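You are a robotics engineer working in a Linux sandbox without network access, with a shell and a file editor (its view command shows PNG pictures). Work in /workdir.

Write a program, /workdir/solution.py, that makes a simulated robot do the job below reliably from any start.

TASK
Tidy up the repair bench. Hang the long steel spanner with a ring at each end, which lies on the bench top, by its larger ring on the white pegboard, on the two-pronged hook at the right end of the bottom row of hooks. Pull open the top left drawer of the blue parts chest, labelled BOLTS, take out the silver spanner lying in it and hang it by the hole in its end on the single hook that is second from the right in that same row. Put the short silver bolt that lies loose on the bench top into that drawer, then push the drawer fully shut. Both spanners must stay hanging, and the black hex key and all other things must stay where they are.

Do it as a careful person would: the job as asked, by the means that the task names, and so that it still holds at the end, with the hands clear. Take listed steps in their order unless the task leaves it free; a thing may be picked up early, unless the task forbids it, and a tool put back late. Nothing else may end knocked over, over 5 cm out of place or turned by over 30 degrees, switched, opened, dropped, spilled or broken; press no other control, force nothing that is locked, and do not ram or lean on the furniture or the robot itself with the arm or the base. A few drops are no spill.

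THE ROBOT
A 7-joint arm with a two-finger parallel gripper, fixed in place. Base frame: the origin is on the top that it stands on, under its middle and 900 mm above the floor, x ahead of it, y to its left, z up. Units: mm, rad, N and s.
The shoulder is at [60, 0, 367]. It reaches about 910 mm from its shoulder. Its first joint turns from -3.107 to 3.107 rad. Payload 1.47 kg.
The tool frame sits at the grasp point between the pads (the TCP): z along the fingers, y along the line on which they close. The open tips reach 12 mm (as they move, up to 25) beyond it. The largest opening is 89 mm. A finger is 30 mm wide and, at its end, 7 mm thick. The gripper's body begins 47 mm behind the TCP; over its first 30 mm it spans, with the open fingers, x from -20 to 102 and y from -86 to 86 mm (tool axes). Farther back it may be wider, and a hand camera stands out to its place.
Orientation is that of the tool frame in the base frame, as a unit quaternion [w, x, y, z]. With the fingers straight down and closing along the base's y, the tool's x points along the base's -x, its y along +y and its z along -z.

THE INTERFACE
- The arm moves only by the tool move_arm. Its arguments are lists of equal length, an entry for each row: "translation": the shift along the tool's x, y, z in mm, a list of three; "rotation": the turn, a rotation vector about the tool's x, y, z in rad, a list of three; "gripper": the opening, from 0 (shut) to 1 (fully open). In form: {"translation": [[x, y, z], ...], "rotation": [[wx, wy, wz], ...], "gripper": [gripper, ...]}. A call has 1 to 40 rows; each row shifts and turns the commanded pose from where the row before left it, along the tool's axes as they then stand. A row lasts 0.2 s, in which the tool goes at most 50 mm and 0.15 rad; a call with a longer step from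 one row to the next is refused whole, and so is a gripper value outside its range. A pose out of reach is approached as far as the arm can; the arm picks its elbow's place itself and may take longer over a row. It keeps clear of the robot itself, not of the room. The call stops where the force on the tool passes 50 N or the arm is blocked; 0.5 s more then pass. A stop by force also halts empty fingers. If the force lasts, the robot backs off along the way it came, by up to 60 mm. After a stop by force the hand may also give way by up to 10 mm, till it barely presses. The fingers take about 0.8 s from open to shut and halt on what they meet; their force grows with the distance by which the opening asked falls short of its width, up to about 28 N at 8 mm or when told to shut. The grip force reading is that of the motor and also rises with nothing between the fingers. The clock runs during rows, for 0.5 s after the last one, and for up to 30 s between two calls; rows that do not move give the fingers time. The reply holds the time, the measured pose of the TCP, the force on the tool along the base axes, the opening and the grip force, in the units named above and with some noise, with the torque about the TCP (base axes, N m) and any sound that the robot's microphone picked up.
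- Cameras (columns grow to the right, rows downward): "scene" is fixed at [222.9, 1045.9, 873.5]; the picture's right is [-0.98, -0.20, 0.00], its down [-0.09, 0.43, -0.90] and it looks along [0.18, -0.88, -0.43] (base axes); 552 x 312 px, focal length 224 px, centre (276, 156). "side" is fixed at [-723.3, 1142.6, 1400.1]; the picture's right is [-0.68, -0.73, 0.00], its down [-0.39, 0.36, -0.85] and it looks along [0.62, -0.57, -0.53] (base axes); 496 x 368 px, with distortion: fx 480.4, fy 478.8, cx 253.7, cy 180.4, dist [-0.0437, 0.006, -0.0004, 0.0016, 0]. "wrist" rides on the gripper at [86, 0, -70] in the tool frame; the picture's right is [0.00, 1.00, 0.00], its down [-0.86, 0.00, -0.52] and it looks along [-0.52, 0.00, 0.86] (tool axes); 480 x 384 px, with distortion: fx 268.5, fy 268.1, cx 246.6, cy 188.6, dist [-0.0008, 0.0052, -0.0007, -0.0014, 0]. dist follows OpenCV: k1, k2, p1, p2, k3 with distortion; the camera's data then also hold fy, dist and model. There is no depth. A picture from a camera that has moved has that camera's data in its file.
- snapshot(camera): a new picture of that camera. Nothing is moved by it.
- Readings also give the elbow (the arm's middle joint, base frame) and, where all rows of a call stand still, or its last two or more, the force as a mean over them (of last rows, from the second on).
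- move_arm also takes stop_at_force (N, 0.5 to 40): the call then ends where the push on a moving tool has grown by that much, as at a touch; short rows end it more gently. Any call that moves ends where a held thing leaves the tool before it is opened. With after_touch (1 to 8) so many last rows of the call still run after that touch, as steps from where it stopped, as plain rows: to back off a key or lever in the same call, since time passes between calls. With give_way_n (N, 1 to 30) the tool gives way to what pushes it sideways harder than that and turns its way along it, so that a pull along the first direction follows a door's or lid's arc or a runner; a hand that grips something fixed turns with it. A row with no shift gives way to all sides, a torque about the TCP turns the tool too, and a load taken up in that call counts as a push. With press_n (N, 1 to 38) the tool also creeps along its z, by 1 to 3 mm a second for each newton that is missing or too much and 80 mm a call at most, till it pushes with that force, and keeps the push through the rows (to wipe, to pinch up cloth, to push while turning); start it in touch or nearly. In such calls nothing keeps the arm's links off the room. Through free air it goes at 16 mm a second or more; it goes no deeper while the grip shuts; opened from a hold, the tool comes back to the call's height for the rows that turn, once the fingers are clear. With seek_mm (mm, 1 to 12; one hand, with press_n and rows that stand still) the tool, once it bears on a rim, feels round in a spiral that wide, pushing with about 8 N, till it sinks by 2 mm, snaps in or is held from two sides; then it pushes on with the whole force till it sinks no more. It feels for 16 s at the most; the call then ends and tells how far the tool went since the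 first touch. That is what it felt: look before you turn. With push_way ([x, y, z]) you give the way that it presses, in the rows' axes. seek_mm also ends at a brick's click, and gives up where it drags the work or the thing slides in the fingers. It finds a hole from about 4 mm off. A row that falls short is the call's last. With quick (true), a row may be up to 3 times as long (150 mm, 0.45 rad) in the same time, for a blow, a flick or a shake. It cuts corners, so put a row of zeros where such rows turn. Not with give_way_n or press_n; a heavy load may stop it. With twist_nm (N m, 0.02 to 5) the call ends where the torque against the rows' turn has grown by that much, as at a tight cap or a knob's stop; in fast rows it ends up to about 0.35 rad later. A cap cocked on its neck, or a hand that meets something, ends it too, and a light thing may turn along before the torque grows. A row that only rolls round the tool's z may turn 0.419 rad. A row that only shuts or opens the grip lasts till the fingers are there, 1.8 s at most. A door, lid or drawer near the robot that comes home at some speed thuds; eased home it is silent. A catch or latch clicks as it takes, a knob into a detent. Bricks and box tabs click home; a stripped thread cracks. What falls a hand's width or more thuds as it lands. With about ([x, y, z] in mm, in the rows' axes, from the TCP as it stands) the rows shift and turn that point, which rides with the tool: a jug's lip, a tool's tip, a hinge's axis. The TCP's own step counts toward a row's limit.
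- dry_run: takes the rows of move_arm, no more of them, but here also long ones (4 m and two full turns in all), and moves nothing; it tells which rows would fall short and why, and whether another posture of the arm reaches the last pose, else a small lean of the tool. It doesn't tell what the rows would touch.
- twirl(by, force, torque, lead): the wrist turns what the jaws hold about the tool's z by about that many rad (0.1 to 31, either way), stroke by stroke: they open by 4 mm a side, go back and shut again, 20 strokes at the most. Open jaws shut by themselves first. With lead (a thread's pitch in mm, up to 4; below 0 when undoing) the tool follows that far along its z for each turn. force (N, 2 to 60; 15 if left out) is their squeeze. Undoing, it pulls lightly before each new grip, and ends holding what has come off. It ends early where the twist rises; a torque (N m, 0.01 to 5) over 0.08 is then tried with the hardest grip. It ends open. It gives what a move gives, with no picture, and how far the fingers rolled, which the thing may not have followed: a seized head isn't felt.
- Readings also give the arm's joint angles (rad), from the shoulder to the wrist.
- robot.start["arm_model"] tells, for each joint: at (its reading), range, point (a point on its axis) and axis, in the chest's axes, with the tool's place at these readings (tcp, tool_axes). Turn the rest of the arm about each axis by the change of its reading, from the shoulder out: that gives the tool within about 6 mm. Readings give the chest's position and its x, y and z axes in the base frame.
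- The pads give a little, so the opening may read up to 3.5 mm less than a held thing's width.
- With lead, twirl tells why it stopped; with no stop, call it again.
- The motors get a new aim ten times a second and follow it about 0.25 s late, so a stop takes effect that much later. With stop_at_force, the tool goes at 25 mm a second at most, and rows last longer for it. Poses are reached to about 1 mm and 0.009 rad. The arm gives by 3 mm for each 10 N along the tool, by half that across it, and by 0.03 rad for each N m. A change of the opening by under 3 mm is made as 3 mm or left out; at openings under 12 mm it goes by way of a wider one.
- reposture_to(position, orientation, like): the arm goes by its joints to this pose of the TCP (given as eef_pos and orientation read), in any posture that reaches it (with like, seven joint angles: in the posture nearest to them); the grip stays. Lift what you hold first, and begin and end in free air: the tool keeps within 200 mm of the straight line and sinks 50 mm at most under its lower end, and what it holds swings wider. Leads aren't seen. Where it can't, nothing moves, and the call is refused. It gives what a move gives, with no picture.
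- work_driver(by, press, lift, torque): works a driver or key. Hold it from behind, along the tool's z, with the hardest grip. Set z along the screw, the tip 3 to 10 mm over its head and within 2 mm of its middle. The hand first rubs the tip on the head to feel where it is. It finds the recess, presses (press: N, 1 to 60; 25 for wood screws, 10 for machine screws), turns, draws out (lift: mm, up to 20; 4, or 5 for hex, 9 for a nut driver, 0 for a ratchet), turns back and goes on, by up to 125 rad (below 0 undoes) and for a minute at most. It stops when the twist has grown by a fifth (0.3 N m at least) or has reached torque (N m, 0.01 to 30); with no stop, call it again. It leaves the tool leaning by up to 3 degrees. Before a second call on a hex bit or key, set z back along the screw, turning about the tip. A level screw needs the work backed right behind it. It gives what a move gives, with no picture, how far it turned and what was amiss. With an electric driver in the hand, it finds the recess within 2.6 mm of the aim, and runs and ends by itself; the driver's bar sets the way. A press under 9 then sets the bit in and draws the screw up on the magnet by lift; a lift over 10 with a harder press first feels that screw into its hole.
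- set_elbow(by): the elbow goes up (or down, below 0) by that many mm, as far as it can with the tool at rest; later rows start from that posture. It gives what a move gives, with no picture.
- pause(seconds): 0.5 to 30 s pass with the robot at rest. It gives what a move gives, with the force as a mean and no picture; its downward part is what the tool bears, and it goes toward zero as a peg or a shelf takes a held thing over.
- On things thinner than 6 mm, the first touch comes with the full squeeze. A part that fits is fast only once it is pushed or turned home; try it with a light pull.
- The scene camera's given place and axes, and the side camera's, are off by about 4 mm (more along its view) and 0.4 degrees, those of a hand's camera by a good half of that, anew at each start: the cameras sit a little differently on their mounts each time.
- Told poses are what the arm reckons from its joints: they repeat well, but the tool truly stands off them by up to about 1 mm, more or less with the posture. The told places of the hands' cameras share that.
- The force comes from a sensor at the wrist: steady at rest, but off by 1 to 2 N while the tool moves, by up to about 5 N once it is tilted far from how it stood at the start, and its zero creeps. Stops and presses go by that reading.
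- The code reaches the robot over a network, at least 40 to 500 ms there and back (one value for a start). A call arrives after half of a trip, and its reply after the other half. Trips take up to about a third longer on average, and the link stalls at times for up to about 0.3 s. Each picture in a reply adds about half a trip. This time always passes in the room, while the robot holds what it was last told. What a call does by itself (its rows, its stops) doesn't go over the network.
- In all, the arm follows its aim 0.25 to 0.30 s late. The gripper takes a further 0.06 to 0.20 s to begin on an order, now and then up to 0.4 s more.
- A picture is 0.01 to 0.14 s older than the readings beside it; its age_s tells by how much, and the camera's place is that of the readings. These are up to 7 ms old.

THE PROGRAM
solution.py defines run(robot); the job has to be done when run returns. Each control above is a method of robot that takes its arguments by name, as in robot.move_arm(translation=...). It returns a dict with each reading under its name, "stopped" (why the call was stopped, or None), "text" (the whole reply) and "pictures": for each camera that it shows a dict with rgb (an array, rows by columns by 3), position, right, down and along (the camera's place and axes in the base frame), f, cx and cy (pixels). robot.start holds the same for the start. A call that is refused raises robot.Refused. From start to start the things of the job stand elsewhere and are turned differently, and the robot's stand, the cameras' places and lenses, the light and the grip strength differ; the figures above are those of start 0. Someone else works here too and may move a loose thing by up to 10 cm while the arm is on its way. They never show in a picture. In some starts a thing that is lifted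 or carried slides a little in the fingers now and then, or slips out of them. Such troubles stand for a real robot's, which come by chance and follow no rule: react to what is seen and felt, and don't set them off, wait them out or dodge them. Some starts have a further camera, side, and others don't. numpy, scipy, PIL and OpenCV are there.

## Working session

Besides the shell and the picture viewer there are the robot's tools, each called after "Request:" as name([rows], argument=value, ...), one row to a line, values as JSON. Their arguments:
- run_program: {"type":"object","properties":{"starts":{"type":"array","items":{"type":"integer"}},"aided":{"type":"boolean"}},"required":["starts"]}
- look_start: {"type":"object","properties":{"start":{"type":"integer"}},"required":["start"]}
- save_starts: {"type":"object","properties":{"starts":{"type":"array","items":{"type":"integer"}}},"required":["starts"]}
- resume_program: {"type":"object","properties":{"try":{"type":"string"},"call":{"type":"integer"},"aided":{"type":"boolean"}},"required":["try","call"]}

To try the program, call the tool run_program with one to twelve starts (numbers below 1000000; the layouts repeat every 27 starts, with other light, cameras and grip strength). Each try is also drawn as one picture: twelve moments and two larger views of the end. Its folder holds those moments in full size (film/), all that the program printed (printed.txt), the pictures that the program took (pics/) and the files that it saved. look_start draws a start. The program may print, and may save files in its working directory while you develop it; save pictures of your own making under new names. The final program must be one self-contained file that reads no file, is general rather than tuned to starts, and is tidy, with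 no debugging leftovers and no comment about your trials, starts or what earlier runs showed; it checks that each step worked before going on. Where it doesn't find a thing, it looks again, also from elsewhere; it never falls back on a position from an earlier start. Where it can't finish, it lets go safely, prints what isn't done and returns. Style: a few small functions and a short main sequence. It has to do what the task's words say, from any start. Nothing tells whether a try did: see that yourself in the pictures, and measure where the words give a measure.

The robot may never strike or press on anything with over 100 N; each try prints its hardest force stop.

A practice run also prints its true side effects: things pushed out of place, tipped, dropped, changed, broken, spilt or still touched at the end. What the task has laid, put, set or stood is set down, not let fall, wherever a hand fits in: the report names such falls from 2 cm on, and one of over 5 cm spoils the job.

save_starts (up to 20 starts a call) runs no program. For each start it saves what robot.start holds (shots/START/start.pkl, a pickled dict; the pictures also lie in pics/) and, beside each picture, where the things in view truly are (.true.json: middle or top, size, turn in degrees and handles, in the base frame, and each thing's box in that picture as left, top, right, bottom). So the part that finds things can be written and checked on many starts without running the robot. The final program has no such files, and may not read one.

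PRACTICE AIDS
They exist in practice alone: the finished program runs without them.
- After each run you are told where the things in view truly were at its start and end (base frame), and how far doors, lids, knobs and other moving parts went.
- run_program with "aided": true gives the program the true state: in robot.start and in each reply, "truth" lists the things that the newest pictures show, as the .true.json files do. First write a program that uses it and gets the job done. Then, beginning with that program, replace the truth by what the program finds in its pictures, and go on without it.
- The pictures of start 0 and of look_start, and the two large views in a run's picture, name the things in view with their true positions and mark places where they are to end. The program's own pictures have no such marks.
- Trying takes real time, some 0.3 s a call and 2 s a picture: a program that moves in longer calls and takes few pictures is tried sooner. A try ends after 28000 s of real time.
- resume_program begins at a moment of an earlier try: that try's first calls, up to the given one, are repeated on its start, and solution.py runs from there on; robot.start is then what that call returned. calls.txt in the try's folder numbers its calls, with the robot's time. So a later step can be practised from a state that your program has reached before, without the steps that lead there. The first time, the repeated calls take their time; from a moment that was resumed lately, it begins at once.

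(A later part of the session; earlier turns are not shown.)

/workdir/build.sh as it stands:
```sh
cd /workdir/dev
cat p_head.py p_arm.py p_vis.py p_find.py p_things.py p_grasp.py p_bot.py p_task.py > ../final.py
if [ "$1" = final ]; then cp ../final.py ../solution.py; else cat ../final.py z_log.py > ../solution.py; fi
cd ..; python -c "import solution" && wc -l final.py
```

```bash
cd /workdir; grep -v "truth 19\|truth span" runs/036_start124/dbg.txt | cut -c1-165 | awk '/PRINT Trouble: the arm/{n++} n<2 || n>16' | head -110
```

```text
   FIT#0 __init__<_i score 1.36 at [-1.5  2.1 -0.7] yaw -0.4 d [-1.5  2.1 -0.7] [ 0.   0.  -0.4]
151 414s follow<travel R [-157.7    8.1  528.5] F [-0.8 -0.1  0.3] op 88.8 0.1 [1.1, 0.5, -1.4, 1.7, -0.7, 1.1, 1.8] 
152 415s follow<travel R [-112.8 -186.   384. ] F [-0.5 -0.1  0.4] op 88.8 0.1 [1.2, -0.0, -1.1, 1.9, -0.4, 1.3, 1.8] 
     truth axle bolt [-211.1 -278.2    8.6] -271 0
   CAND bolt | [-210.9 -297.1    9. ] yaw -93.3 1.24 | [-22.9  30.9   9. ] yaw -93.3 0.73 | [123.    2.2   9. ] yaw -173.3 0.68
   FIT#1 <genexpr><search score 0.65 at [-210.9 -295.7    9. ] yaw -90.9 d [-1.4 -0.1  0. ] [0.  0.  2.4]
   FIT#2 <genexpr><search score 0.55 at [-209.  -258.7    9. ] yaw 85.7 d [8.2 0.3 0. ] [ 0.   0.  -0.9]
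154 419s follow<travel R [-126.3 -217.6  283.7] F [ 0.1 -0.2  0.4] op 88.8 0.1 [0.8, 0.5, -1.1, 1.7, 0.5, 1.4, 1.2] 
155 421s follow<travel R [-208.5 -187.4  134.9] F [-0.2 -0.   0.4] op 88.8 0.1 [0.4, 1.0, -1.0, 1.6, 1.4, 1.6, 0.6] 
     truth axle bolt [-211.1 -278.2    8.6] -271 0
   FIT#3 <genexpr><straddle score 0.75 at [-210.3 -290.2    9. ] yaw -90.2 d [-5.5  0.4  0. ] [0.  0.  0.8]
   FIT#4 <genexpr><straddle score 0.28 at [-209.6 -271.3    9. ] yaw 91.2 d [-5.9 -0.9  0. ] [0.  0.  2.1]
157 423s grip<straddle 1 [-208.8 -187.7  134.9] F [-0.3 -0.1  0.3] op 29.3 0.0  
158 428s move<go 9 [-210.6 -238.8   58.2] F [-0.2 -0.   0.3] op 29.3 0.1  
     truth axle bolt [-211.1 -278.2    8.6] -271 0
   FIT#5 see_again<straddle score 0.81 at [-210.5 -288.7    9. ] yaw -89.3 d [-1.4 -0.2  0. ] [0.  0.  0.9]
160 431s move<touch 3 [-210.6 -253.7   35.9] F [-0.2 -0.   0.4] op 29.3 0.1  
161 434s move<touch 18 [-210.6 -259.3   28.8] F [-0.1  0.4  0.6] op 29.3 0.4  stopped in row 13: the force on the tool changed by as much as was asked; t
   TOUCH straddle<stand 1.8
162 435s move<straddle 2 [-210.6 -259.3   29.9] F [-0.4  0.2  0.2] op 29.3 0.0  
163 436s grip<close_on 1 [-210.6 -259.3   29.9] F [-0.4  0.2  0.3] op 10.1 28.1  
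164 443s move<go 7 [-209.7 -183.   135.4] F [-0.4  0.1  0. ] op 10.1 28.1  
165 446s follow<travel R [-187.8 -253.   162.1] F [-0.3 -0.2  0.1] op 10.1 27.9 [1.1, 1.0, -1.2, 1.9, 0.8, 0.9, 1.2] 
166 448s follow<travel R [-121.7 -377.3   97.8] F [-0.9 -0.4 -0.1] op 10.1 28.1 [1.7, 1.4, -1.1, 2.0, 0.4, 0.7, 1.7] 
167 452s move<touch 10 [-155.7 -319.8   57.4] F [-0.4 -0.4  0. ] op 0.0 21.5  stopped in row 6: the held thing left the tool; the commanded pose is now t
PRINT Trouble: the bolt slipped out of the fingers
168 456s move<go 5 [-122.3 -377.4   97.9] F [-0.9 -0.2  0. ] op 0.0 21.4  
169 461s move<follow 16 [-112.1 -185.3  384.7] F [-0.3 -0.5  0.2] op 0.0 21.6  
170 463s grip<look_at 1 [-112.2 -185.4  384.6] F [-0.3 -0.4  0.2] op 88.8 0.0  
     truth axle bolt [-146.1 -272.1    7.6] -291 60
   CAND bolt | [-152.3 -288.5    9. ] yaw -106.7 1.26 | [-22.9  30.9   9. ] yaw -93.3 0.71 | [1.  3.8 9. ] yaw 173.3 0.68
   FIT#6 <genexpr><search score 0.62 at [-151.3 -286.9    9. ] yaw -105.9 d [-1.8  0.5  0. ] [0.  0.  0.8]
   FIT#7 <genexpr><search score 0.49 at [-139.7 -252.7    9. ] yaw 69.8 d [ 7.7 -1.8  0. ] [ 0.   0.  -3.5]
PRINT Trouble: the arm found no way
172 468s move<follow 6 [-113.2 -184.9  384.6] F [-0.1 -0.3  0.3] op 88.8 0.1  
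     truth axle bolt [-146.1 -272.1    7.6] -291 60
   CAND bolt | [-152.3 -288.5    9. ] yaw -106.7 1.24 | [-22.9  30.9   9. ] yaw -93.3 0.74 | [123.    2.2   9. ] yaw -173.3 0.68
   FIT#8 <genexpr><search score 0.62 at [-151.4 -287.     9. ] yaw -106.9 d [-1.7  0.5  0. ] [ 0.   0.  -0.2]
   FIT#9 <genexpr><search score 0.48 at [-139.9 -252.8    9. ] yaw 69.7 d [ 7.5 -1.7  0. ] [ 0.   0.  -3.6]
PRINT Trouble: the arm found no way
PRINT step 5 False
204 541s move<follow 6 [-112.  -184.4  385.1] F [-0.8  0.2  0.3] op 88.8 0.1  
     truth axle bolt [-146.1 -272.1    7.6] -291 60
   CAND bolt | [-152.3 -288.5    9. ] yaw -106.7 1.27 | [-22.9  30.9   9. ] yaw -93.3 0.70 | [123.    2.2   9. ] yaw -173.3 0.67
   FIT#40 <genexpr><search score 0.62 at [-151.5 -287.2    9. ] yaw -105.8 d [-1.5  0.5  0. ] [0.  0.  0.9]
   FIT#41 <genexpr><search score 0.46 at [-139.6 -253.8    9. ] yaw 64.6 d [ 6.6 -2.2  0. ] [ 0.   0.  -8.7]
206 546s follow<travel R [-144.5 -264.   155.1] F [ 0.3  0.2 -0.1] op 88.8 0.0 [1.1, 0.8, -1.2, 2.0, 1.0, 1.0, 1.3] 
     truth axle bolt [-146.1 -272.1    7.6] -291 60
   FIT#42 <genexpr><straddle score 0.81 at [-150.3 -286.1    9. ] yaw -106.0 d [-1.3  0.8  0. ] [ 0.   0.  -0.2]
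   FIT#43 <genexpr><straddle score 0.66 at [-140.9 -251.3    9. ] yaw 75.6 d [ 7.1 -0.3  0. ] [0.  0.  1.4]
208 549s grip<straddle 1 [-144.5 -264.2  156.2] F [-0.2 -0.2  0.4] op 29.3 0.2  
209 554s move<go 9 [-143.6 -263.1   60.6] F [-0.2 -0.   0.4] op 29.3 0.1  
     truth axle bolt [-146.1 -272.1    7.6] -291 60
   FIT#44 see_again<straddle score 0.76 at [-151.4 -286.8    9. ] yaw -105.8 d [ 0.9 -0.9  0. ] [0.  0.  0.2]
211 556s move<touch 3 [-145.1 -263.6   32.7] F [-0.1  0.2  0.4] op 29.3 0.0  
212 560s move<touch 17 [-145.7 -263.1   24.8] F [ 0.  -0.1  1.1] op 29.5 0.4  stopped in row 12: the force on the tool changed by as much as was asked; t
   TOUCH straddle<pick_up 0.9
213 561s move<straddle 2 [-144.7 -263.6   25.9] F [-0.5 -0.   0.3] op 29.3 0.0  
214 562s grip<close_on 1 [-144.7 -263.6   25.8] F [-0.3 -0.1  0.2] op 9.6 28.3  
215 568s move<go 7 [-144.5 -263.4  155.5] F [-0.4  0.2 -0.1] op 9.6 27.1  
216 573s follow<travel R [-79.2 -90.8 417.2] F [-0.2 -0.2 -0.1] op 9.6 28.2 [1.3, 1.0, -2.1, 2.1, 0.8, 1.3, 1.0] 
217 576s move<follow 11 [109.1 -63.3 433.3] F [-0.4  0.1  0.2] op 9.6 28.3  
218 582s move<touch 10 [108.3 -63.7 310.5] F [-0.1  0.1  0.4] op 9.6 27.7  
219 584s move<touch 17 [107.8 -63.3 305.8] F [-0.2 -0.1  0.7] op 9.6 28.1  stopped in row 9: the force on the tool changed by as much as was asked; th
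   TOUCH let_down<set_down -2.1
220 585s grip<release 1 [107.8 -63.3 305.7] F [-0.4 -0.2  0.2] op 21.1 0.0  
221 591s move<go 7 [109.5 -63.3 433.2] F [-0.5 -0.2  0.1] op 21.6 0.1  
222 594s move<follow 6 [  71.9 -107.1  443.7] F [-0.1 -0.   0.5] op 21.6 0.0  
223 596s grip<look_at 1 [  71.9 -107.   443.5] F [0.  0.  0.5] op 88.8 0.0  
     truth axle bolt [105.4 -70.5 287.6] -306 60
   FIT#45 stow_bolt<<module> score 0.58 at [ 95.8 -83.8 287. ] yaw -119.6 d [ 0.1 -0.6  0. ] [0.  0.  0.4]
PRINT step 3 True
225 600s follow<travel R [ 122.3 -198.9  467.5] F [ 0.2 -0.2  0.8] op 88.8 0.1 [1.5, 0.8, -2.0, 1.9, 0.1, 2.2, 0.9] 
226 603s move<follow 11 [  54.9 -259.8  310.3] F [-0.1 -0.2  1.1] op 88.8 0.0  
227 604s follow<travel R [  98.1 -239.9  307.9] F [ 0.1 -0.2  0.7] op 88.8 0.1 [1.0, 0.0, -0.7, 2.2, -0.3, 1.8, -0.3] 
228 606s follow<travel R [ 103.9 -216.2  379.9] F [-0.4  0.1  0.1] op 88.8 0.0 [0.7, -0.6, -0.1, 2.5, -0.6, 1.7, -0.9] 
229 607s move<go 2 [ 103.8 -216.2  380. ] F [-0.7 -0.2  0.4] op 88.8 0.0  
     truth axle bolt [105.4 -70.5 287.6] -306 60
   FIT#46 see_drawer<slide_drawer score 0.93 at [   0.  -119.6    0. ] yaw 0.0 d [  0.  -59.6   0. ] [0. 0. 0.]
231 609s move<go 2 [ 104.  -217.7  380.8] F [-0.2 -0.1  0.5] op 45.1 0.0  
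232 614s move<slide_drawer 12 [ 103.8 -153.5  303.8] F [-0.2 -0.3  0.5] op 45.1 0.1  
233 616s grip<slide_drawer 1 [ 104.3 -153.6  303.8] F [ 1.9 -0.8  0.6] op 18.0 27.6  
234 622s move<slide_drawer 9 [104.3 -42.8 303.8] F [ 4.3 -4.4  0.2] op 18.0 27.9  
235 625s move<slide_drawer 24 [104.2 -33.5 303.9] F [ 2.1 -1.8  0.4] op 18.0 27.9  stopped in row 15: the force on the tool changed by as much as was asked; t heard:
236 627s grip<slide_drawer 1 [102.8 -33.8 304.8] F [-0.3 -0.1  0.3] op 45.1 0.1  
237 632s move<go 5 [104.1 -97.6 380.7] F [-0.2 -0.2  0.2] op 45.1 0.1  
238 634s move<go 2 [104.1 -97.5 380.6] F [-0.3 -0.2  0.3] op 88.8 0.1  
     truth axle bolt [105.2  49.5 287.6] -306 60
   FIT#47 see_drawer<slide_drawer score 0.99 at [-0.1  1.3  0. ] yaw 0.0 d [-0.1 61.3  0. ] [0. 0. 0.]
PRINT step 4 True
cpu 53.784097304
```

```bash
cd /workdir && sh build.sh && wc -l final.py solution.py && ls dev && cat dev/simsbg.sh
```

```text
1410 final.py
  1410 final.py
  1484 solution.py
  2894 total
bak013
bak016
bak019
bak020
bak027
bak029
boltfit.py
boltset.pkl
boltset.py
corners.pkl
cov2.sh
covb.py
cover.py
crops.py
drift.py
ed.py
ex1.py
ex2.py
ex3.py
ex4.py
ex5.py
ex_lib.py
ex_lib2.py
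expo.py
expo_runs.pkl
lg.py
mkres.sh
offl.py
old029.py
p_arm.py
p_bot.py
p_find.py
p_grasp.py
p_head.py
p_task.py
p_things.py
p_vis.py
rep.py
rep2.py
rings.pkl
rings5.pkl
sc.py
sf.py
sheet.py
showfits.py
sim.py
simdbg.py
simdbg2.py
simdbg3.py
simdbg4.py
sims.sh
simsbg.sh
t_bolt.npy
t_bolt.py
t_bolt2.py
t_bolt3.py
t_bolt3_0.65_1.5_0.npy
t_bolt3_0.8_1.0_0.npy
t_bolt3_0.8_1.5_0.npy
t_bolt3_0.8_1.5_1.npy
t_cal.py
t_calls.py
t_col.py
t_com.py
t_corner.py
t_dr.py
t_dr2.py
t_dr3.py
t_edge.py
t_edge2.py
t_false.py
t_false2.py
t_false3.py
t_flip.py
t_flip2.py
t_frame.py
t_frame2.py
t_frame3.py
t_g4.py
t_grasp.py
t_grasp2.py
t_grasp3.py
t_holds.py
t_hook.py
t_label.py
t_label2.py
t_lean.py
t_nw.py
t_plan.py
t_plan2.py
t_rep.py
t_rep2.py
t_rep3.py
t_rep4.py
t_rep5.py
t_rep6.py
t_ring0.py
t_ring1.py
t_ring2.py
t_ring3.py
t_ring4.py
t_ring5.py
t_ring6.py
t_stow.py
t_things.py
t_things2.py
t_top.py
t_wall.py
util.py
wall.py
z_log.py
z_resume.py
export OMP_NUM_THREADS=1 OPENBLAS_NUM_THREADS=1; cd /workdir
timeout 3000 python dev/sim.py "list($1)[0::2]" $2 $3 > /tmp/s0.txt 2>&1 &
timeout 3000 python dev/sim.py "list($1)[1::2]" $2 $3 > /tmp/s1.txt 2>&1; wait
cat /tmp/s0.txt /tmp/s1.txt | sed 's/<<lambda>//g; s/; put the bolt.*drawer calls/ calls/; s/\.0//g' | sort -n | cut -c1-${4:-260}
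```

```bash
cd /workdir && sed -n 1,480p final.py
```

```text
"""Tidy the repair bench: hang both spanners on the pegboard, put the bolt into the BOLTS drawer and shut that.

All moves are planned in the frame of the parts chest, which is found in the pictures. Things are found by fitting
their outlines to the edges in the pictures of the hand's camera, and the last millimetres are made by touch.
"""

import collections
import contextlib
import functools
import itertools

import cv2
import numpy as np
from scipy import ndimage
from scipy.spatial.transform import Rotation

# The furniture, in mm from the front left foot of the parts chest. Boxes are two opposite corners.
RIGHT, IN, UP = np.eye(3)
CHEST = (598, 180, 358)
BENCH = ((-730, -400), (625, 200))
BENCH_TOP = ((-730, -480, 0), (625, 200, 0))  # where things may lie, also standing out over the edge
CHEST_TOP = ((-85, -70, 358), (598, 195, 358))
ON_BENCH = [((-2, -4, 0), (600, 210, 362)),                                     # chest
            *(((x - 11, -28, 15), (x + 11, 0, 310)) for x in (104, 299, 494)),  # its knobs
            ((-765, 70, 0), (-190, 210, 125))]                                  # cartons along the wall
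WALLS = [((-765, 95, 500), (80, 210, 1000)),                                    # pegboard and what is on it
         ((-3000, 197, -900), (3000, 700, 3000)), ((657, -3000, -900), (1100, 700, 3000))]
ROOM = [((-765, -405, -100), (640, 210, 5)), *ON_BENCH, *WALLS]

# The BOLTS drawer: its knob and the strokes (x, z) of its name when it is shut, and its shape when it is pulled out.
KNOB, KNOB_WIDTH, TRAVEL = np.array([104, -25, 298.0]), 17.6, 120
LETTERS = [[(81.7, 330.9), (79.5, 333.4), (72.7, 333.4), (72.7, 321.7), (80, 321.7), (82.3, 324.7), (80, 327.8),
            (74, 327.8)],
           [(92.7 + 5.8 * np.cos(a), 327.6 + 6.1 * np.sin(a)) for a in np.radians(range(0, 361, 30))],
           [(103.6, 334.4), (103.6, 321.7), (112.5, 321.7)], [(112, 333.4), (124, 333.4)], [(118, 332.4), (118, 320.7)],
           [(135.5, 332), (131, 333.7), (127, 332), (128, 329), (135, 326.2), (136, 323.4), (131.5, 321.4),
            (127, 323.4)]]
OPEN_DRAWER = ((8, -150, 270), (200, 0, 346))
DRAWER_FLOOR = ((12, -118, 278), (196, 37, 278))
DRAWER_MOUTH = np.array([104, -59, 278.0])
DRAWER_WALLS = [((0, -130, 270), (208, -118.5, 344.5)), ((0, 37, 270), (208, 60, 344.5)),
                ((0, -130, 270), (12.5, 40, 344.5)), ((195.5, -130, 270), (208, 40, 344.5)),
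                ((-2, -0.5, 353), (600, 180, 358)), ((-2, -0.5, 0), (6, 180, 358)), ((200, -0.5, 0), (600, 180, 358))]

# A hook: the middle between the bends of its prongs, how far they are to each side of it, and their length.
# A ring goes over the raised tip at one of the `tilts` to it, and is left `depth` mm behind the bend.
Hook = collections.namedtuple("Hook", "bend spread length tilts depth")
DOUBLE_HOOK = Hook(np.array([37, 111.3, 722.4]), 11, 82, (0.4, 0.58), 25)
SINGLE_HOOK = Hook(np.array([-217, 121.4, 721.8]), 0, 72, (0.12, 0.24, 0.36), 6.5)
TIP, PRONG, ROD = np.array([0, -7.6, 18]), np.array([0, 1, -0.052]), 2.2


class Failed(Exception):
    """A step did not work."""


# ---------------------------------------------------------------- geometry

def unit(v):
    v = np.asarray(v, float)
    return v / np.linalg.norm(v, axis=-1, keepdims=True)


def frame(position, z, x):
    """The pose at `position` with this z axis, and its x axis as near to `x` as it can be."""
    z = unit(z)
    x = unit(x - z * np.dot(x, z))
    pose = np.eye(4)
    pose[:3] = np.c_[x, np.cross(z, x), z, position]
    return pose


def heading(yaw):
    return np.array([np.cos(yaw), np.sin(yaw), 0])


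def yaw_of(pose):
    return np.arctan2(pose[1, 0], pose[0, 0])


def moved(pose, shift):
    pose = pose.copy()
    pose[:3, 3] += shift
    return pose


def place(pose, points):
    return np.asarray(points, float) @ pose[:3, :3].T + pose[:3, 3]


def apart(a, b):
    """How far two poses differ, in mm; a turn counts as it shows 100 mm from its axis."""
    return np.linalg.norm((a - b)[:3] * (100, 100, 100, 1), axis=0).max()


def between(a, b, step, turn):
    """Poses from a (left out) to b, no more than `step` mm and `turn` rad apart."""
    shift = b[:3, 3] - a[:3, 3]
    spin = Rotation.from_matrix(a[:3, :3].T @ b[:3, :3]).as_rotvec()
    count = int(max(np.linalg.norm(shift) / step, np.linalg.norm(spin) / turn)) + 1
    poses = [moved(a, shift * (k + 1) / count) for k in range(count)]
    for k, pose in enumerate(poses):
        pose[:3, :3] = a[:3, :3] @ Rotation.from_rotvec(spin * (k + 1) / count).as_matrix()
    return poses


def box_distance(points, boxes):
    """The signed distance of each point from the nearest box."""
    boxes = np.asarray(boxes)
    gap = np.maximum(boxes[:, 0] - points[..., None, :], points[..., None, :] - boxes[:, 1])
    return (np.linalg.norm(np.maximum(gap, 0), axis=-1) + np.minimum(gap.max(-1), 0)).min(-1)


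# ---------------------------------------------------------------- arm model and planning

STAND = [((-145, -140, 0), (145, 225, 102)), ((-150, 120, 0), (-80, 195, 890)), ((-110, 85, 785), (-5, 195, 895))]
HAND_BALLS = np.array([(0, 0, -250, 50), (0, 0, -190, 47), (0, 0, -135, 52), (0, 35, -85, 40), (0, -35, -85, 40),
                       (0, 50, -40, 30), (0, -50, -40, 30), (0, 35, 0, 25), (0, -35, 0, 25), (88, 0, -78, 28)], float)


def length(path):
    return np.linalg.norm(np.diff(path, axis=0), axis=1).sum()


class Arm:
    """Kinematics of the arm, for many postures at once, and its distance from what is around it."""

    def __init__(self, start):
        model, origin = start["arm_model"], np.array(start["chest position"])
        self.at, self.axes = np.array(model["at"]), unit(model["axis"])
        self.points = np.array(model["point"]) + origin
        self.low, self.high = np.array(model["range"]).T
        self.low[[3, 5]] = 0.65, 0.2  # the elbow and the wrist stay a little bent
        self.tool = frame(model["tcp"] + origin, model["tool_axes"][2], model["tool_axes"][0])
        self.random = np.random.default_rng(0)

    def forward(self, q):
        """The tool poses, and the points and axes of the joints."""
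        turn, shift = np.tile(np.eye(3), (len(q), 1, 1)), np.zeros((len(q), 3))
        points, axes = [], []
        for point, axis, angle in zip(self.points, self.axes, (q - self.at).T):
            points.append(turn @ point + shift)
            axes.append(turn @ axis)
            skew, angle = np.cross(np.eye(3), axis), angle[:, None, None]
            turn = turn @ (np.eye(3) + np.sin(angle) * skew + (1 - np.cos(angle)) * skew @ skew)
            shift = points[-1] - turn @ point
        tool = np.tile(np.eye(4), (len(q), 1, 1))
        tool[:, :3, :3], tool[:, :3, 3] = turn @ self.tool[:3, :3], turn @ self.tool[:3, 3] + shift
        return tool, np.stack(points, 1), np.stack(axes, 1)

    def inverse(self, pose, q, rounds):
        """Postures near q that reach the pose, and which of them do."""
        for _ in range(rounds):
            tool, points, axes = self.forward(q)
            spin = Rotation.from_matrix(pose[:3, :3] @ tool[:, :3, :3].transpose(0, 2, 1)).as_rotvec()
            error = np.c_[(pose[:3, 3] - tool[:, :3, 3]) / 300, spin]
            jac = np.concatenate([np.cross(axes, tool[:, None, :3, 3] - points) / 300, axes], 2)
            step = (jac @ np.linalg.solve(jac.transpose(0, 2, 1) @ jac + 1e-3 * np.eye(6), error[..., None]))[..., 0]
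            step /= np.maximum(1, np.abs(step).max(1, keepdims=True) / 0.4)
            q = np.clip(q + step, self.low + 0.03, self.high - 0.03)
        return q, np.abs(error).max(1) < 0.003

    def balls(self, q, hand):
        """Centres and radii of balls that cover the column (4), upper arm (5), forearm (6) and hand."""
        tool, p, a = self.forward(q)
        p, a = p.transpose(1, 0, 2), a.transpose(1, 0, 2)
        links = [(p[0] - UP * depth, 58) for depth in (0, 80, 160, 230)]
        links += [(p[1] + 70 * a[1] + 35 * a[2], 72), (p[1] + 30 * a[1] + 130 * a[2], 60), (p[1] + 205 * a[2], 55),
                  (p[3] + 5 * a[3], 60), (p[3] - 75 * a[3], 62), (p[4] - 265 * a[4] - 65 * a[3], 62),
                  (p[4] - 230 * a[4], 58), (p[4] - 160 * a[4], 52), (p[4] - 80 * a[4] - 35 * a[5], 52),
                  (p[4] - 50 * a[5], 48), (p[4] + 15 * a[5], 52)]
        in_hand = hand[:, :3] @ tool[:, :3, :3].transpose(0, 2, 1) + tool[:, None, :3, 3]
        centres = np.concatenate([np.stack([centre for centre, _ in links], 1), in_hand], 1)
        return centres, np.r_[[radius for _, radius in links], hand[:, 3]]

    def clearance(self, q, room, hand):
        """How far each posture keeps from the room, the stand and the arm itself, and a load from the bench's edge."""
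        centres, radii = self.balls(q, hand)
        to_room, boxes = room
        gaps = [box_distance(place(to_room, centres[:, 7:]), boxes) - radii[7:],
                box_distance(centres[:, 5:], STAND) - radii[5:] + 15,
                place(to_room, centres[:, 15 + len(HAND_BALLS):])[..., 1] - BENCH[0][1]]
        for near, far in ((slice(0, 7), slice(12, None)), (slice(7, 11), slice(17, None))):
            distances = np.linalg.norm(centres[:, near, None] - centres[:, None, far], axis=-1)
            gaps.append((distances - radii[near, None] - radii[far]).min(1) + 15)
        return np.concatenate(gaps, 1).min(1)

    def elbow_height(self, q):
        """How far the elbow is over the tool, or over a good height. Under that, joint moves stray from their aim."""
        tool, points, _ = self.forward(q)
        return points[:, 3, 2] - np.minimum(tool[:, 2, 3], 570)

    def safety(self, q, room, hand):
        """Two margins for each posture, both good from 35 on."""
        return np.c_[self.clearance(q, room, hand), 35 + self.elbow_height(q)]

    def prospect(self, q, poses, room):
        """For each posture, the least clearance on its way through the poses; zero where it does not get through."""
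        score, alive = np.full(len(q), 70.0), np.arange(len(q))
        for pose in [poses[0]] + [p for a, b in zip(poses, poses[1:]) for p in between(a, b, 25, 0.15)]:
            if len(q):
                q, good = self.inverse(pose, q, 4)
                spare = np.minimum(q - self.low, self.high - q).min(1)
                clearance = self.clearance(q, room, HAND_BALLS[:3])
                score[alive] = np.minimum.reduce([score[alive], clearance, 200 * spare]) * good
                q, alive = q[score[alive] > 0], alive[score[alive] > 0]
        return score

    def postures(self, poses, now, room, hand):
        """The best postures, with their scores, for the first pose from which the arm can go on through the others."""
        seeds = self.random.uniform(self.low, self.high, (300, 7))
        seeds[:60] = now + self.random.normal(0, 0.5, (60, 7))
        seeds[0] = now
        q, good = self.inverse(poses[0], seeds, 50)
        safety = self.safety(q, room, hand).min(1) * good
        q, safety = q[safety > 10], safety[safety > 10]
        score = np.minimum(safety, self.prospect(q, poses, room))
        merit = score - 8 * np.linalg.norm(q - now, axis=1)
        return [(merit[k], q[k]) for k in np.argsort(-merit) if score[k] > 10][:3]

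    def route(self, start, goal, room, hand, margin):
        """Postures from start to goal between which the joints can move straight and keep the margin, or None."""
        ends = np.array([start, goal])
        at_ends = self.safety(ends, room, hand)

        def free(a, b):
            q = np.linspace(a, b, int(np.abs(b - a).max() / 0.05) + 2)
            from_ends = np.abs(q[:, None] - ends).max(2, keepdims=True)
            return (self.safety(q, room, hand) > np.minimum(margin, (at_ends - 3 + 25 * from_ends).min(1))).all()

        def shortened(path):
            rest, path = np.concatenate([np.linspace(a, b, 6)[1:] for a, b in zip(path, path[1:])]), path[:1]
            while len(rest):
                far = next((k for k in range(len(rest) - 1, 0, -1) if free(path[-1], rest[k])), 0)
                path, rest = path + [rest[far]], rest[far + 1:]
            return path

        if free(start, goal):
            return [start, goal]
        trees, found = ([[start]], [[goal]]), []
        for attempt in range(400):
            tree, other = trees[attempt % 2], trees[1 - attempt % 2]
            aim = start + self.random.random() * (goal - start) + self.random.normal(0, 0.3 + attempt / 200, 7)
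            aim = np.clip(aim, self.low + 0.15, self.high - 0.15)
            branch, link = (min(t, key=lambda path: np.linalg.norm(path[-1] - aim)) for t in (tree, other))
            if free(branch[-1], aim):
                tree.append(branch + [aim])
                if free(aim, link[-1]):
                    found.append((tree[-1] + link[::-1])[::1 - 2 * (attempt % 2)])
            if len(found) > 3:
                break
        return shortened(shortened(min(found, key=length)[::-1])[::-1]) if found else None

    def stages(self, a, b):
        """Postures from a (left out) to b, between which the tool goes nearly straight."""
        first, middle, last = self.forward(np.array([a, (a + b) / 2, b]))[0][:, :3, 3]
        bulge, sag = np.linalg.norm(middle - (first + last) / 2), min(first[2], last[2]) - middle[2]
        if np.abs(b - a).max() < 1 and bulge < 90 and sag < 25:
            return [b]
        return self.stages(a, (a + b) / 2) + self.stages((a + b) / 2, b)


# ---------------------------------------------------------------- pictures

class View:
    """A picture, and where the points of one frame (`origin`, a pose in the base frame) fall in it."""

    def __init__(self, picture, origin):
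        left, _, right = np.linalg.svd([picture["right"], picture["down"], picture["along"]])
        self.axes = left @ right @ origin[:3, :3]
        self.eye = place(np.linalg.inv(origin), picture["position"])
        self.focal = np.array([picture["f"], picture.get("fy", picture["f"])])
        self.centre = np.array([picture["cx"], picture["cy"]]) - 0.5
        self.dist = picture.get("dist", np.zeros(5))
        self.rgb = np.asarray(picture["rgb"], np.float32)
        self.fields = {}

    def project(self, points):
        x, y, depth = np.moveaxis(((points - self.eye) @ self.axes.T).astype(np.float32), -1, 0)
        x, y = (np.clip(v / np.maximum(depth, 1), -2, 2) for v in (x, y))
        k1, k2, p1, p2, k3 = map(float, self.dist)
        r = x * x + y * y
        gain = 1 + r * (k1 + r * (k2 + r * k3)) + 2 * (p1 * y + p2 * x)
        return (np.stack([x * gain + p2 * r, y * gain + p1 * r], -1) * self.focal + self.centre).astype(np.float32)

    def sample(self, image, points):
        """The image's values at points (rows, columns, 3); zero outside the picture."""
        return cv2.remap(image, self.project(points), None, cv2.INTER_LINEAR)

    def fit(self, pieces, blur):
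        """How well each outline (outlines, pieces, 2 ends, 3) lies on edges: a value for each piece, 1 at best."""
        if blur not in self.fields:
            self.fields[blur] = edge_field(self.rgb, blur)
        ends = self.project(pieces)
        field = cv2.remap(self.fields[blur], (ends[:, :, 0] + ends[:, :, 1]) / 2, None, cv2.INTER_LINEAR)
        return (field * doubled(ends[:, :, 1] - ends[:, :, 0])).sum(-1)


def doubled(way):
    """The direction of a line as (cos, sin) of twice its angle, the same for both of its senses."""
    x, y = way[..., 0], way[..., 1]
    return np.stack([x * x - y * y, 2 * x * y], -1) / (x * x + y * y + 1e-9)[..., None]


def edge_field(rgb, blur):
    """The doubled direction of the edges, weighted by a strength that levels off."""
    level = cv2.GaussianBlur(np.sqrt(rgb + 4), (0, 0), 0.7)
    dx, dy = cv2.Sobel(level, -1, 1, 0) / 8, cv2.Sobel(level, -1, 0, 1) / 8
    power = (dx * dx + dy * dy).mean(-1)
    field = np.dstack([(dy * dy - dx * dx).mean(-1), -2 * (dx * dy).mean(-1)]) / ((power + 0.012) ** 0.78)[..., None]
    return cv2.GaussianBlur(field, (0, 0), blur) if blur else field


def polyline(corners, step):
    """A line through the corners, cut into short pieces."""
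    corners = np.asarray(corners, float)
    runs = [np.linspace(a, b, int(np.linalg.norm(b - a) / step) + 2) for a, b in zip(corners, corners[1:])]
    return np.concatenate([np.stack([run[:-1], run[1:]], 1) for run in runs])


def circle(x, radius, z, first=0, last=360):
    angles = np.radians(np.linspace(first, last, int(np.radians(last - first) * radius / 1.3) + 2))
    return np.c_[x + radius * np.cos(angles), radius * np.sin(angles), np.full(len(angles), z)]


def posed(pose, changes):
    """The pose after each change: a shift and a rotation vector, in the pose's own axes."""
    poses = np.tile(np.eye(4), (len(changes), 1, 1))
    poses[:, :3, :3], poses[:, :3, 3] = Rotation.from_rotvec(changes[:, 3:]).as_matrix(), changes[:, :3]
    return pose @ poses


def refine(views, outline, pose, spread, trials=1500):
    """The pose, within about `spread` (3 shifts, 3 turns) of the given one, where the outline best meets the edges."""
    random, outlines = np.random.default_rng(0), [outline(view, pose) for view in views]

    def score(changes, blur):
        poses = posed(pose, changes).astype(np.float32)
        return np.concatenate([view.fit((pieces.reshape(-1, 3).astype(np.float32) @ poses[:, :3, :3].transpose(0, 2, 1)
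                                         + poses[:, None, :3, 3]).reshape(len(poses), -1, 2, 3), blur)
                               for view, pieces in zip(views, outlines)], 1).mean(1)

    spread = np.asarray(spread, float)
    best = random.uniform(-1, 1, (trials, 6)) * spread
    for blur in (3, 2, 2, 1, 1, 1, 0, 0, 0, 0):
        elite = best[np.argsort(-score(best, blur))[:20]]
        steps = elite[random.integers(20, size=400)] - elite[random.integers(20, size=400)]
        steps = steps * random.random((400, 1)) + random.normal(0, 0.005 + 0.015 * blur, (400, 6)) * spread
        best = np.r_[np.zeros((1, 6)), elite, elite[random.integers(20, size=400)] + steps]
        best = np.clip(best, -1.3 * spread, 1.3 * spread)
    scores = score(best, 0)
    return posed(pose, best[[scores.argmax()]])[0], scores.max()


def flat_map(view, image, height, xs, ys):
    """The image as it lies on the level plane at that height, over a grid."""
    return view.sample(image, np.dstack([*np.meshgrid(xs, ys), np.full((len(ys), len(xs)), height)]))


def warmth(view):
    """High on wood, near zero on grey and below zero on blue."""
    red, _, blue = cv2.split(cv2.GaussianBlur(view.rgb, (0, 0), 0.8))
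    return (red - blue) / (red + blue + 15)


def bare(view):
    """Near one where the picture shows anything but wood."""
    return np.clip((0.34 - warmth(view)) * 7, 0, 1)


def locate_bench(pictures):
    """The rough pose of the chest's front left foot, from where its blue top and the wooden bench top show."""
    cell, grid = 15, np.arange(-1500, 1501, 15.0)
    views = [View(picture, np.eye(4)) for picture in pictures]
    blue = sum(flat_map(v, np.clip((-warmth(v) - 0.1) * 12, -0.5, 1), CHEST[2], grid, grid) for v in views)
    wood = sum(flat_map(v, np.clip((warmth(v) - 0.3) * 12, -0.5, 1), 0, grid, grid) for v in views)
    x, y = np.meshgrid(*[np.arange(-66, 67) * cell] * 2)
    best = (-np.inf, None)
    for yaw in np.radians(np.arange(0, 360, 3)):
        right, back = x * np.cos(yaw) + y * np.sin(yaw), y * np.cos(yaw) - x * np.sin(yaw)
        score = 0
        for image, low, high, rim in ((blue, (0, 0), CHEST[:2], 45), (wood, BENCH[0], BENCH[1], 90)):
            outside = np.maximum.reduce([low[0] - right, right - high[0], low[1] - back, back - high[1]])
            inner, outer = outside < 0, (outside >= 0) & (outside < rim)
            template = inner / inner.sum() - 0.5 * outer / outer.sum()
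            score = score + cv2.filter2D(image, -1, template.astype(np.float32), borderType=cv2.BORDER_CONSTANT)
        score[np.hypot(*np.meshgrid(grid, grid)) > 1000] = -np.inf
        row, column = np.unravel_index(score.argmax(), score.shape)
        if score[row, column] > best[0]:
            best = score[row, column], frame((grid[column], grid[row], 0), UP, np.array([np.cos(yaw), np.sin(yaw), 0]))
    return best[1]


def finger_outline(opening):
    y = opening / 2
    one = np.r_[polyline([(15.7, y + 7.2, -3), (15.7, y + 7.2, 9)], 0.9),
                polyline([(15.7, y + 6, 10), (15.7, y + 2, 10)], 0.3),
                polyline([(12, y, 10.6), (-12, y, 10.6)], 1.8), polyline([(-14.1, y, 9), (-14.1, y, -22)], 2.3)]
    return np.r_[one, one * [1, -1, 1]]


def chest_outline(view, pose):
    """The edges of the chest that the camera can see, and those of the bench top."""
    eye, size = place(np.linalg.inv(pose), view.eye), np.array(CHEST)
    corners = [np.array(c) for c in itertools.product((0, 1), repeat=3)]
    lines = [polyline([a * size, b * size], 12) for a, b in itertools.combinations(corners, 2)
             if np.abs(a - b).sum() == 1 and ((a == b) & np.where(a == 1, eye > size, eye < 0)).any()]
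    (left, front), (right, back) = BENCH
    bench = polyline([(0, back, 0), (left, back, 0), (left, front, 0), (right, front, 0), (right, 0, 0)], 30)
    return np.concatenate(lines + [bench])


def rod_outline(view, pose, rods, radius):
    """The two sides of each straight rod, as the camera sees them."""
    eye, sides = place(np.linalg.inv(pose), view.eye), []
    for a, b, step in rods:
        aside = radius * unit(np.cross(np.subtract(b, a), a - eye))
        sides += [polyline([a + sign * aside, b + sign * aside], step) for sign in (1, -1)]
    return np.concatenate(sides)


def hook_outline(view, pose, hook):
    bends = np.outer(np.unique((-hook.spread, hook.spread)), RIGHT)
    rods = [rod for bend in bends for rod in ((bend + TIP, bend, 1.5), (bend, bend + hook.length * PRONG, 4))]
    return rod_outline(view, pose, rods, ROD)


def front_outline(view, pose):
    """The label and the knob of the top left drawer."""
    label = polyline([(59.3, -2, 317), (148.7, -2, 317), (148.7, -2, 339), (59.3, -2, 339), (59.3, -2, 317)], 4)
    face = polyline(circle(0, KNOB_WIDTH / 2, 0)[:, [0, 2, 1]] + KNOB, 4)
    return np.r_[label, face, rod_outline(view, pose, [(KNOB, KNOB + 20 * IN, 2)], KNOB_WIDTH / 2)]


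def drawer_outline(view, pose):
    strokes = [(a, b, 2.5) for line in LETTERS for a, b in itertools.pairwise(np.insert(line, 1, -2, axis=1))]
    return np.r_[front_outline(view, pose), rod_outline(view, pose, strokes, 1.3)]


def corner_outline(view, pose):
    """The chest's top left corner, with the top left drawer, shut, and the one under it."""
    edges = [polyline([(-1, 0, 150), (-1, 0, 358), (250, 0, 358)], 5), polyline([(10, 0, 353.5), (250, 0, 353.5)], 5)]
    return np.concatenate(edges + [drawer_outline(view, pose), front_outline(view, pose) - 90 * UP])


# ---------------------------------------------------------------- loose things

def mirrored(*parts):
    """The closed loop that has these points on one side of the x axis."""
    side = np.concatenate(parts)
    return np.r_[side, side[::-1] * [1, -1, 1], side[:1]]


def in_drawer(pose):
    return DRAWER_MOUTH[2] < pose[2, 3] < CHEST[2]


def on_chest(pose):
    return pose[2, 3] > CHEST[2]


class Thing:
    """A long flat thing that lies along -x from the middle of its ring (or head), `rest` mm above what bears it.

    Its `holds` tell where to take it: how far along it, the hand's turn (or half a turn more), its width and a merit.
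    Its `rims`, if any, are a line that it covers and one that it leaves bare only when it lies the right way round.
    On the bench, it is at least as like its template as `likeness` says.
    """

    def __init__(self, name, rest, holds, loops, rims=(), likeness=0.8):
        self.name, self.rest, self.holds, self.loops, self.rims = name, rest, holds, loops, rims
        self.width, self.likeness = holds[0][2], likeness
        self.pieces = np.concatenate([polyline(loop, 2.5) for loop in loops])
        self.middle = RIGHT * (loops[0][:, 0].min() + loops[0][:, 0].max()) / 2
        self.reach, self.hole = np.ptp(loops[0][:, 0]) / 2, max(loop[0, 0] for loop in loops[1:] or loops)

    def under(self, pose, along):
        """The point of the ground under the thing, so far along it."""
        return place(pose, (-along, 0, -self.rest))
```

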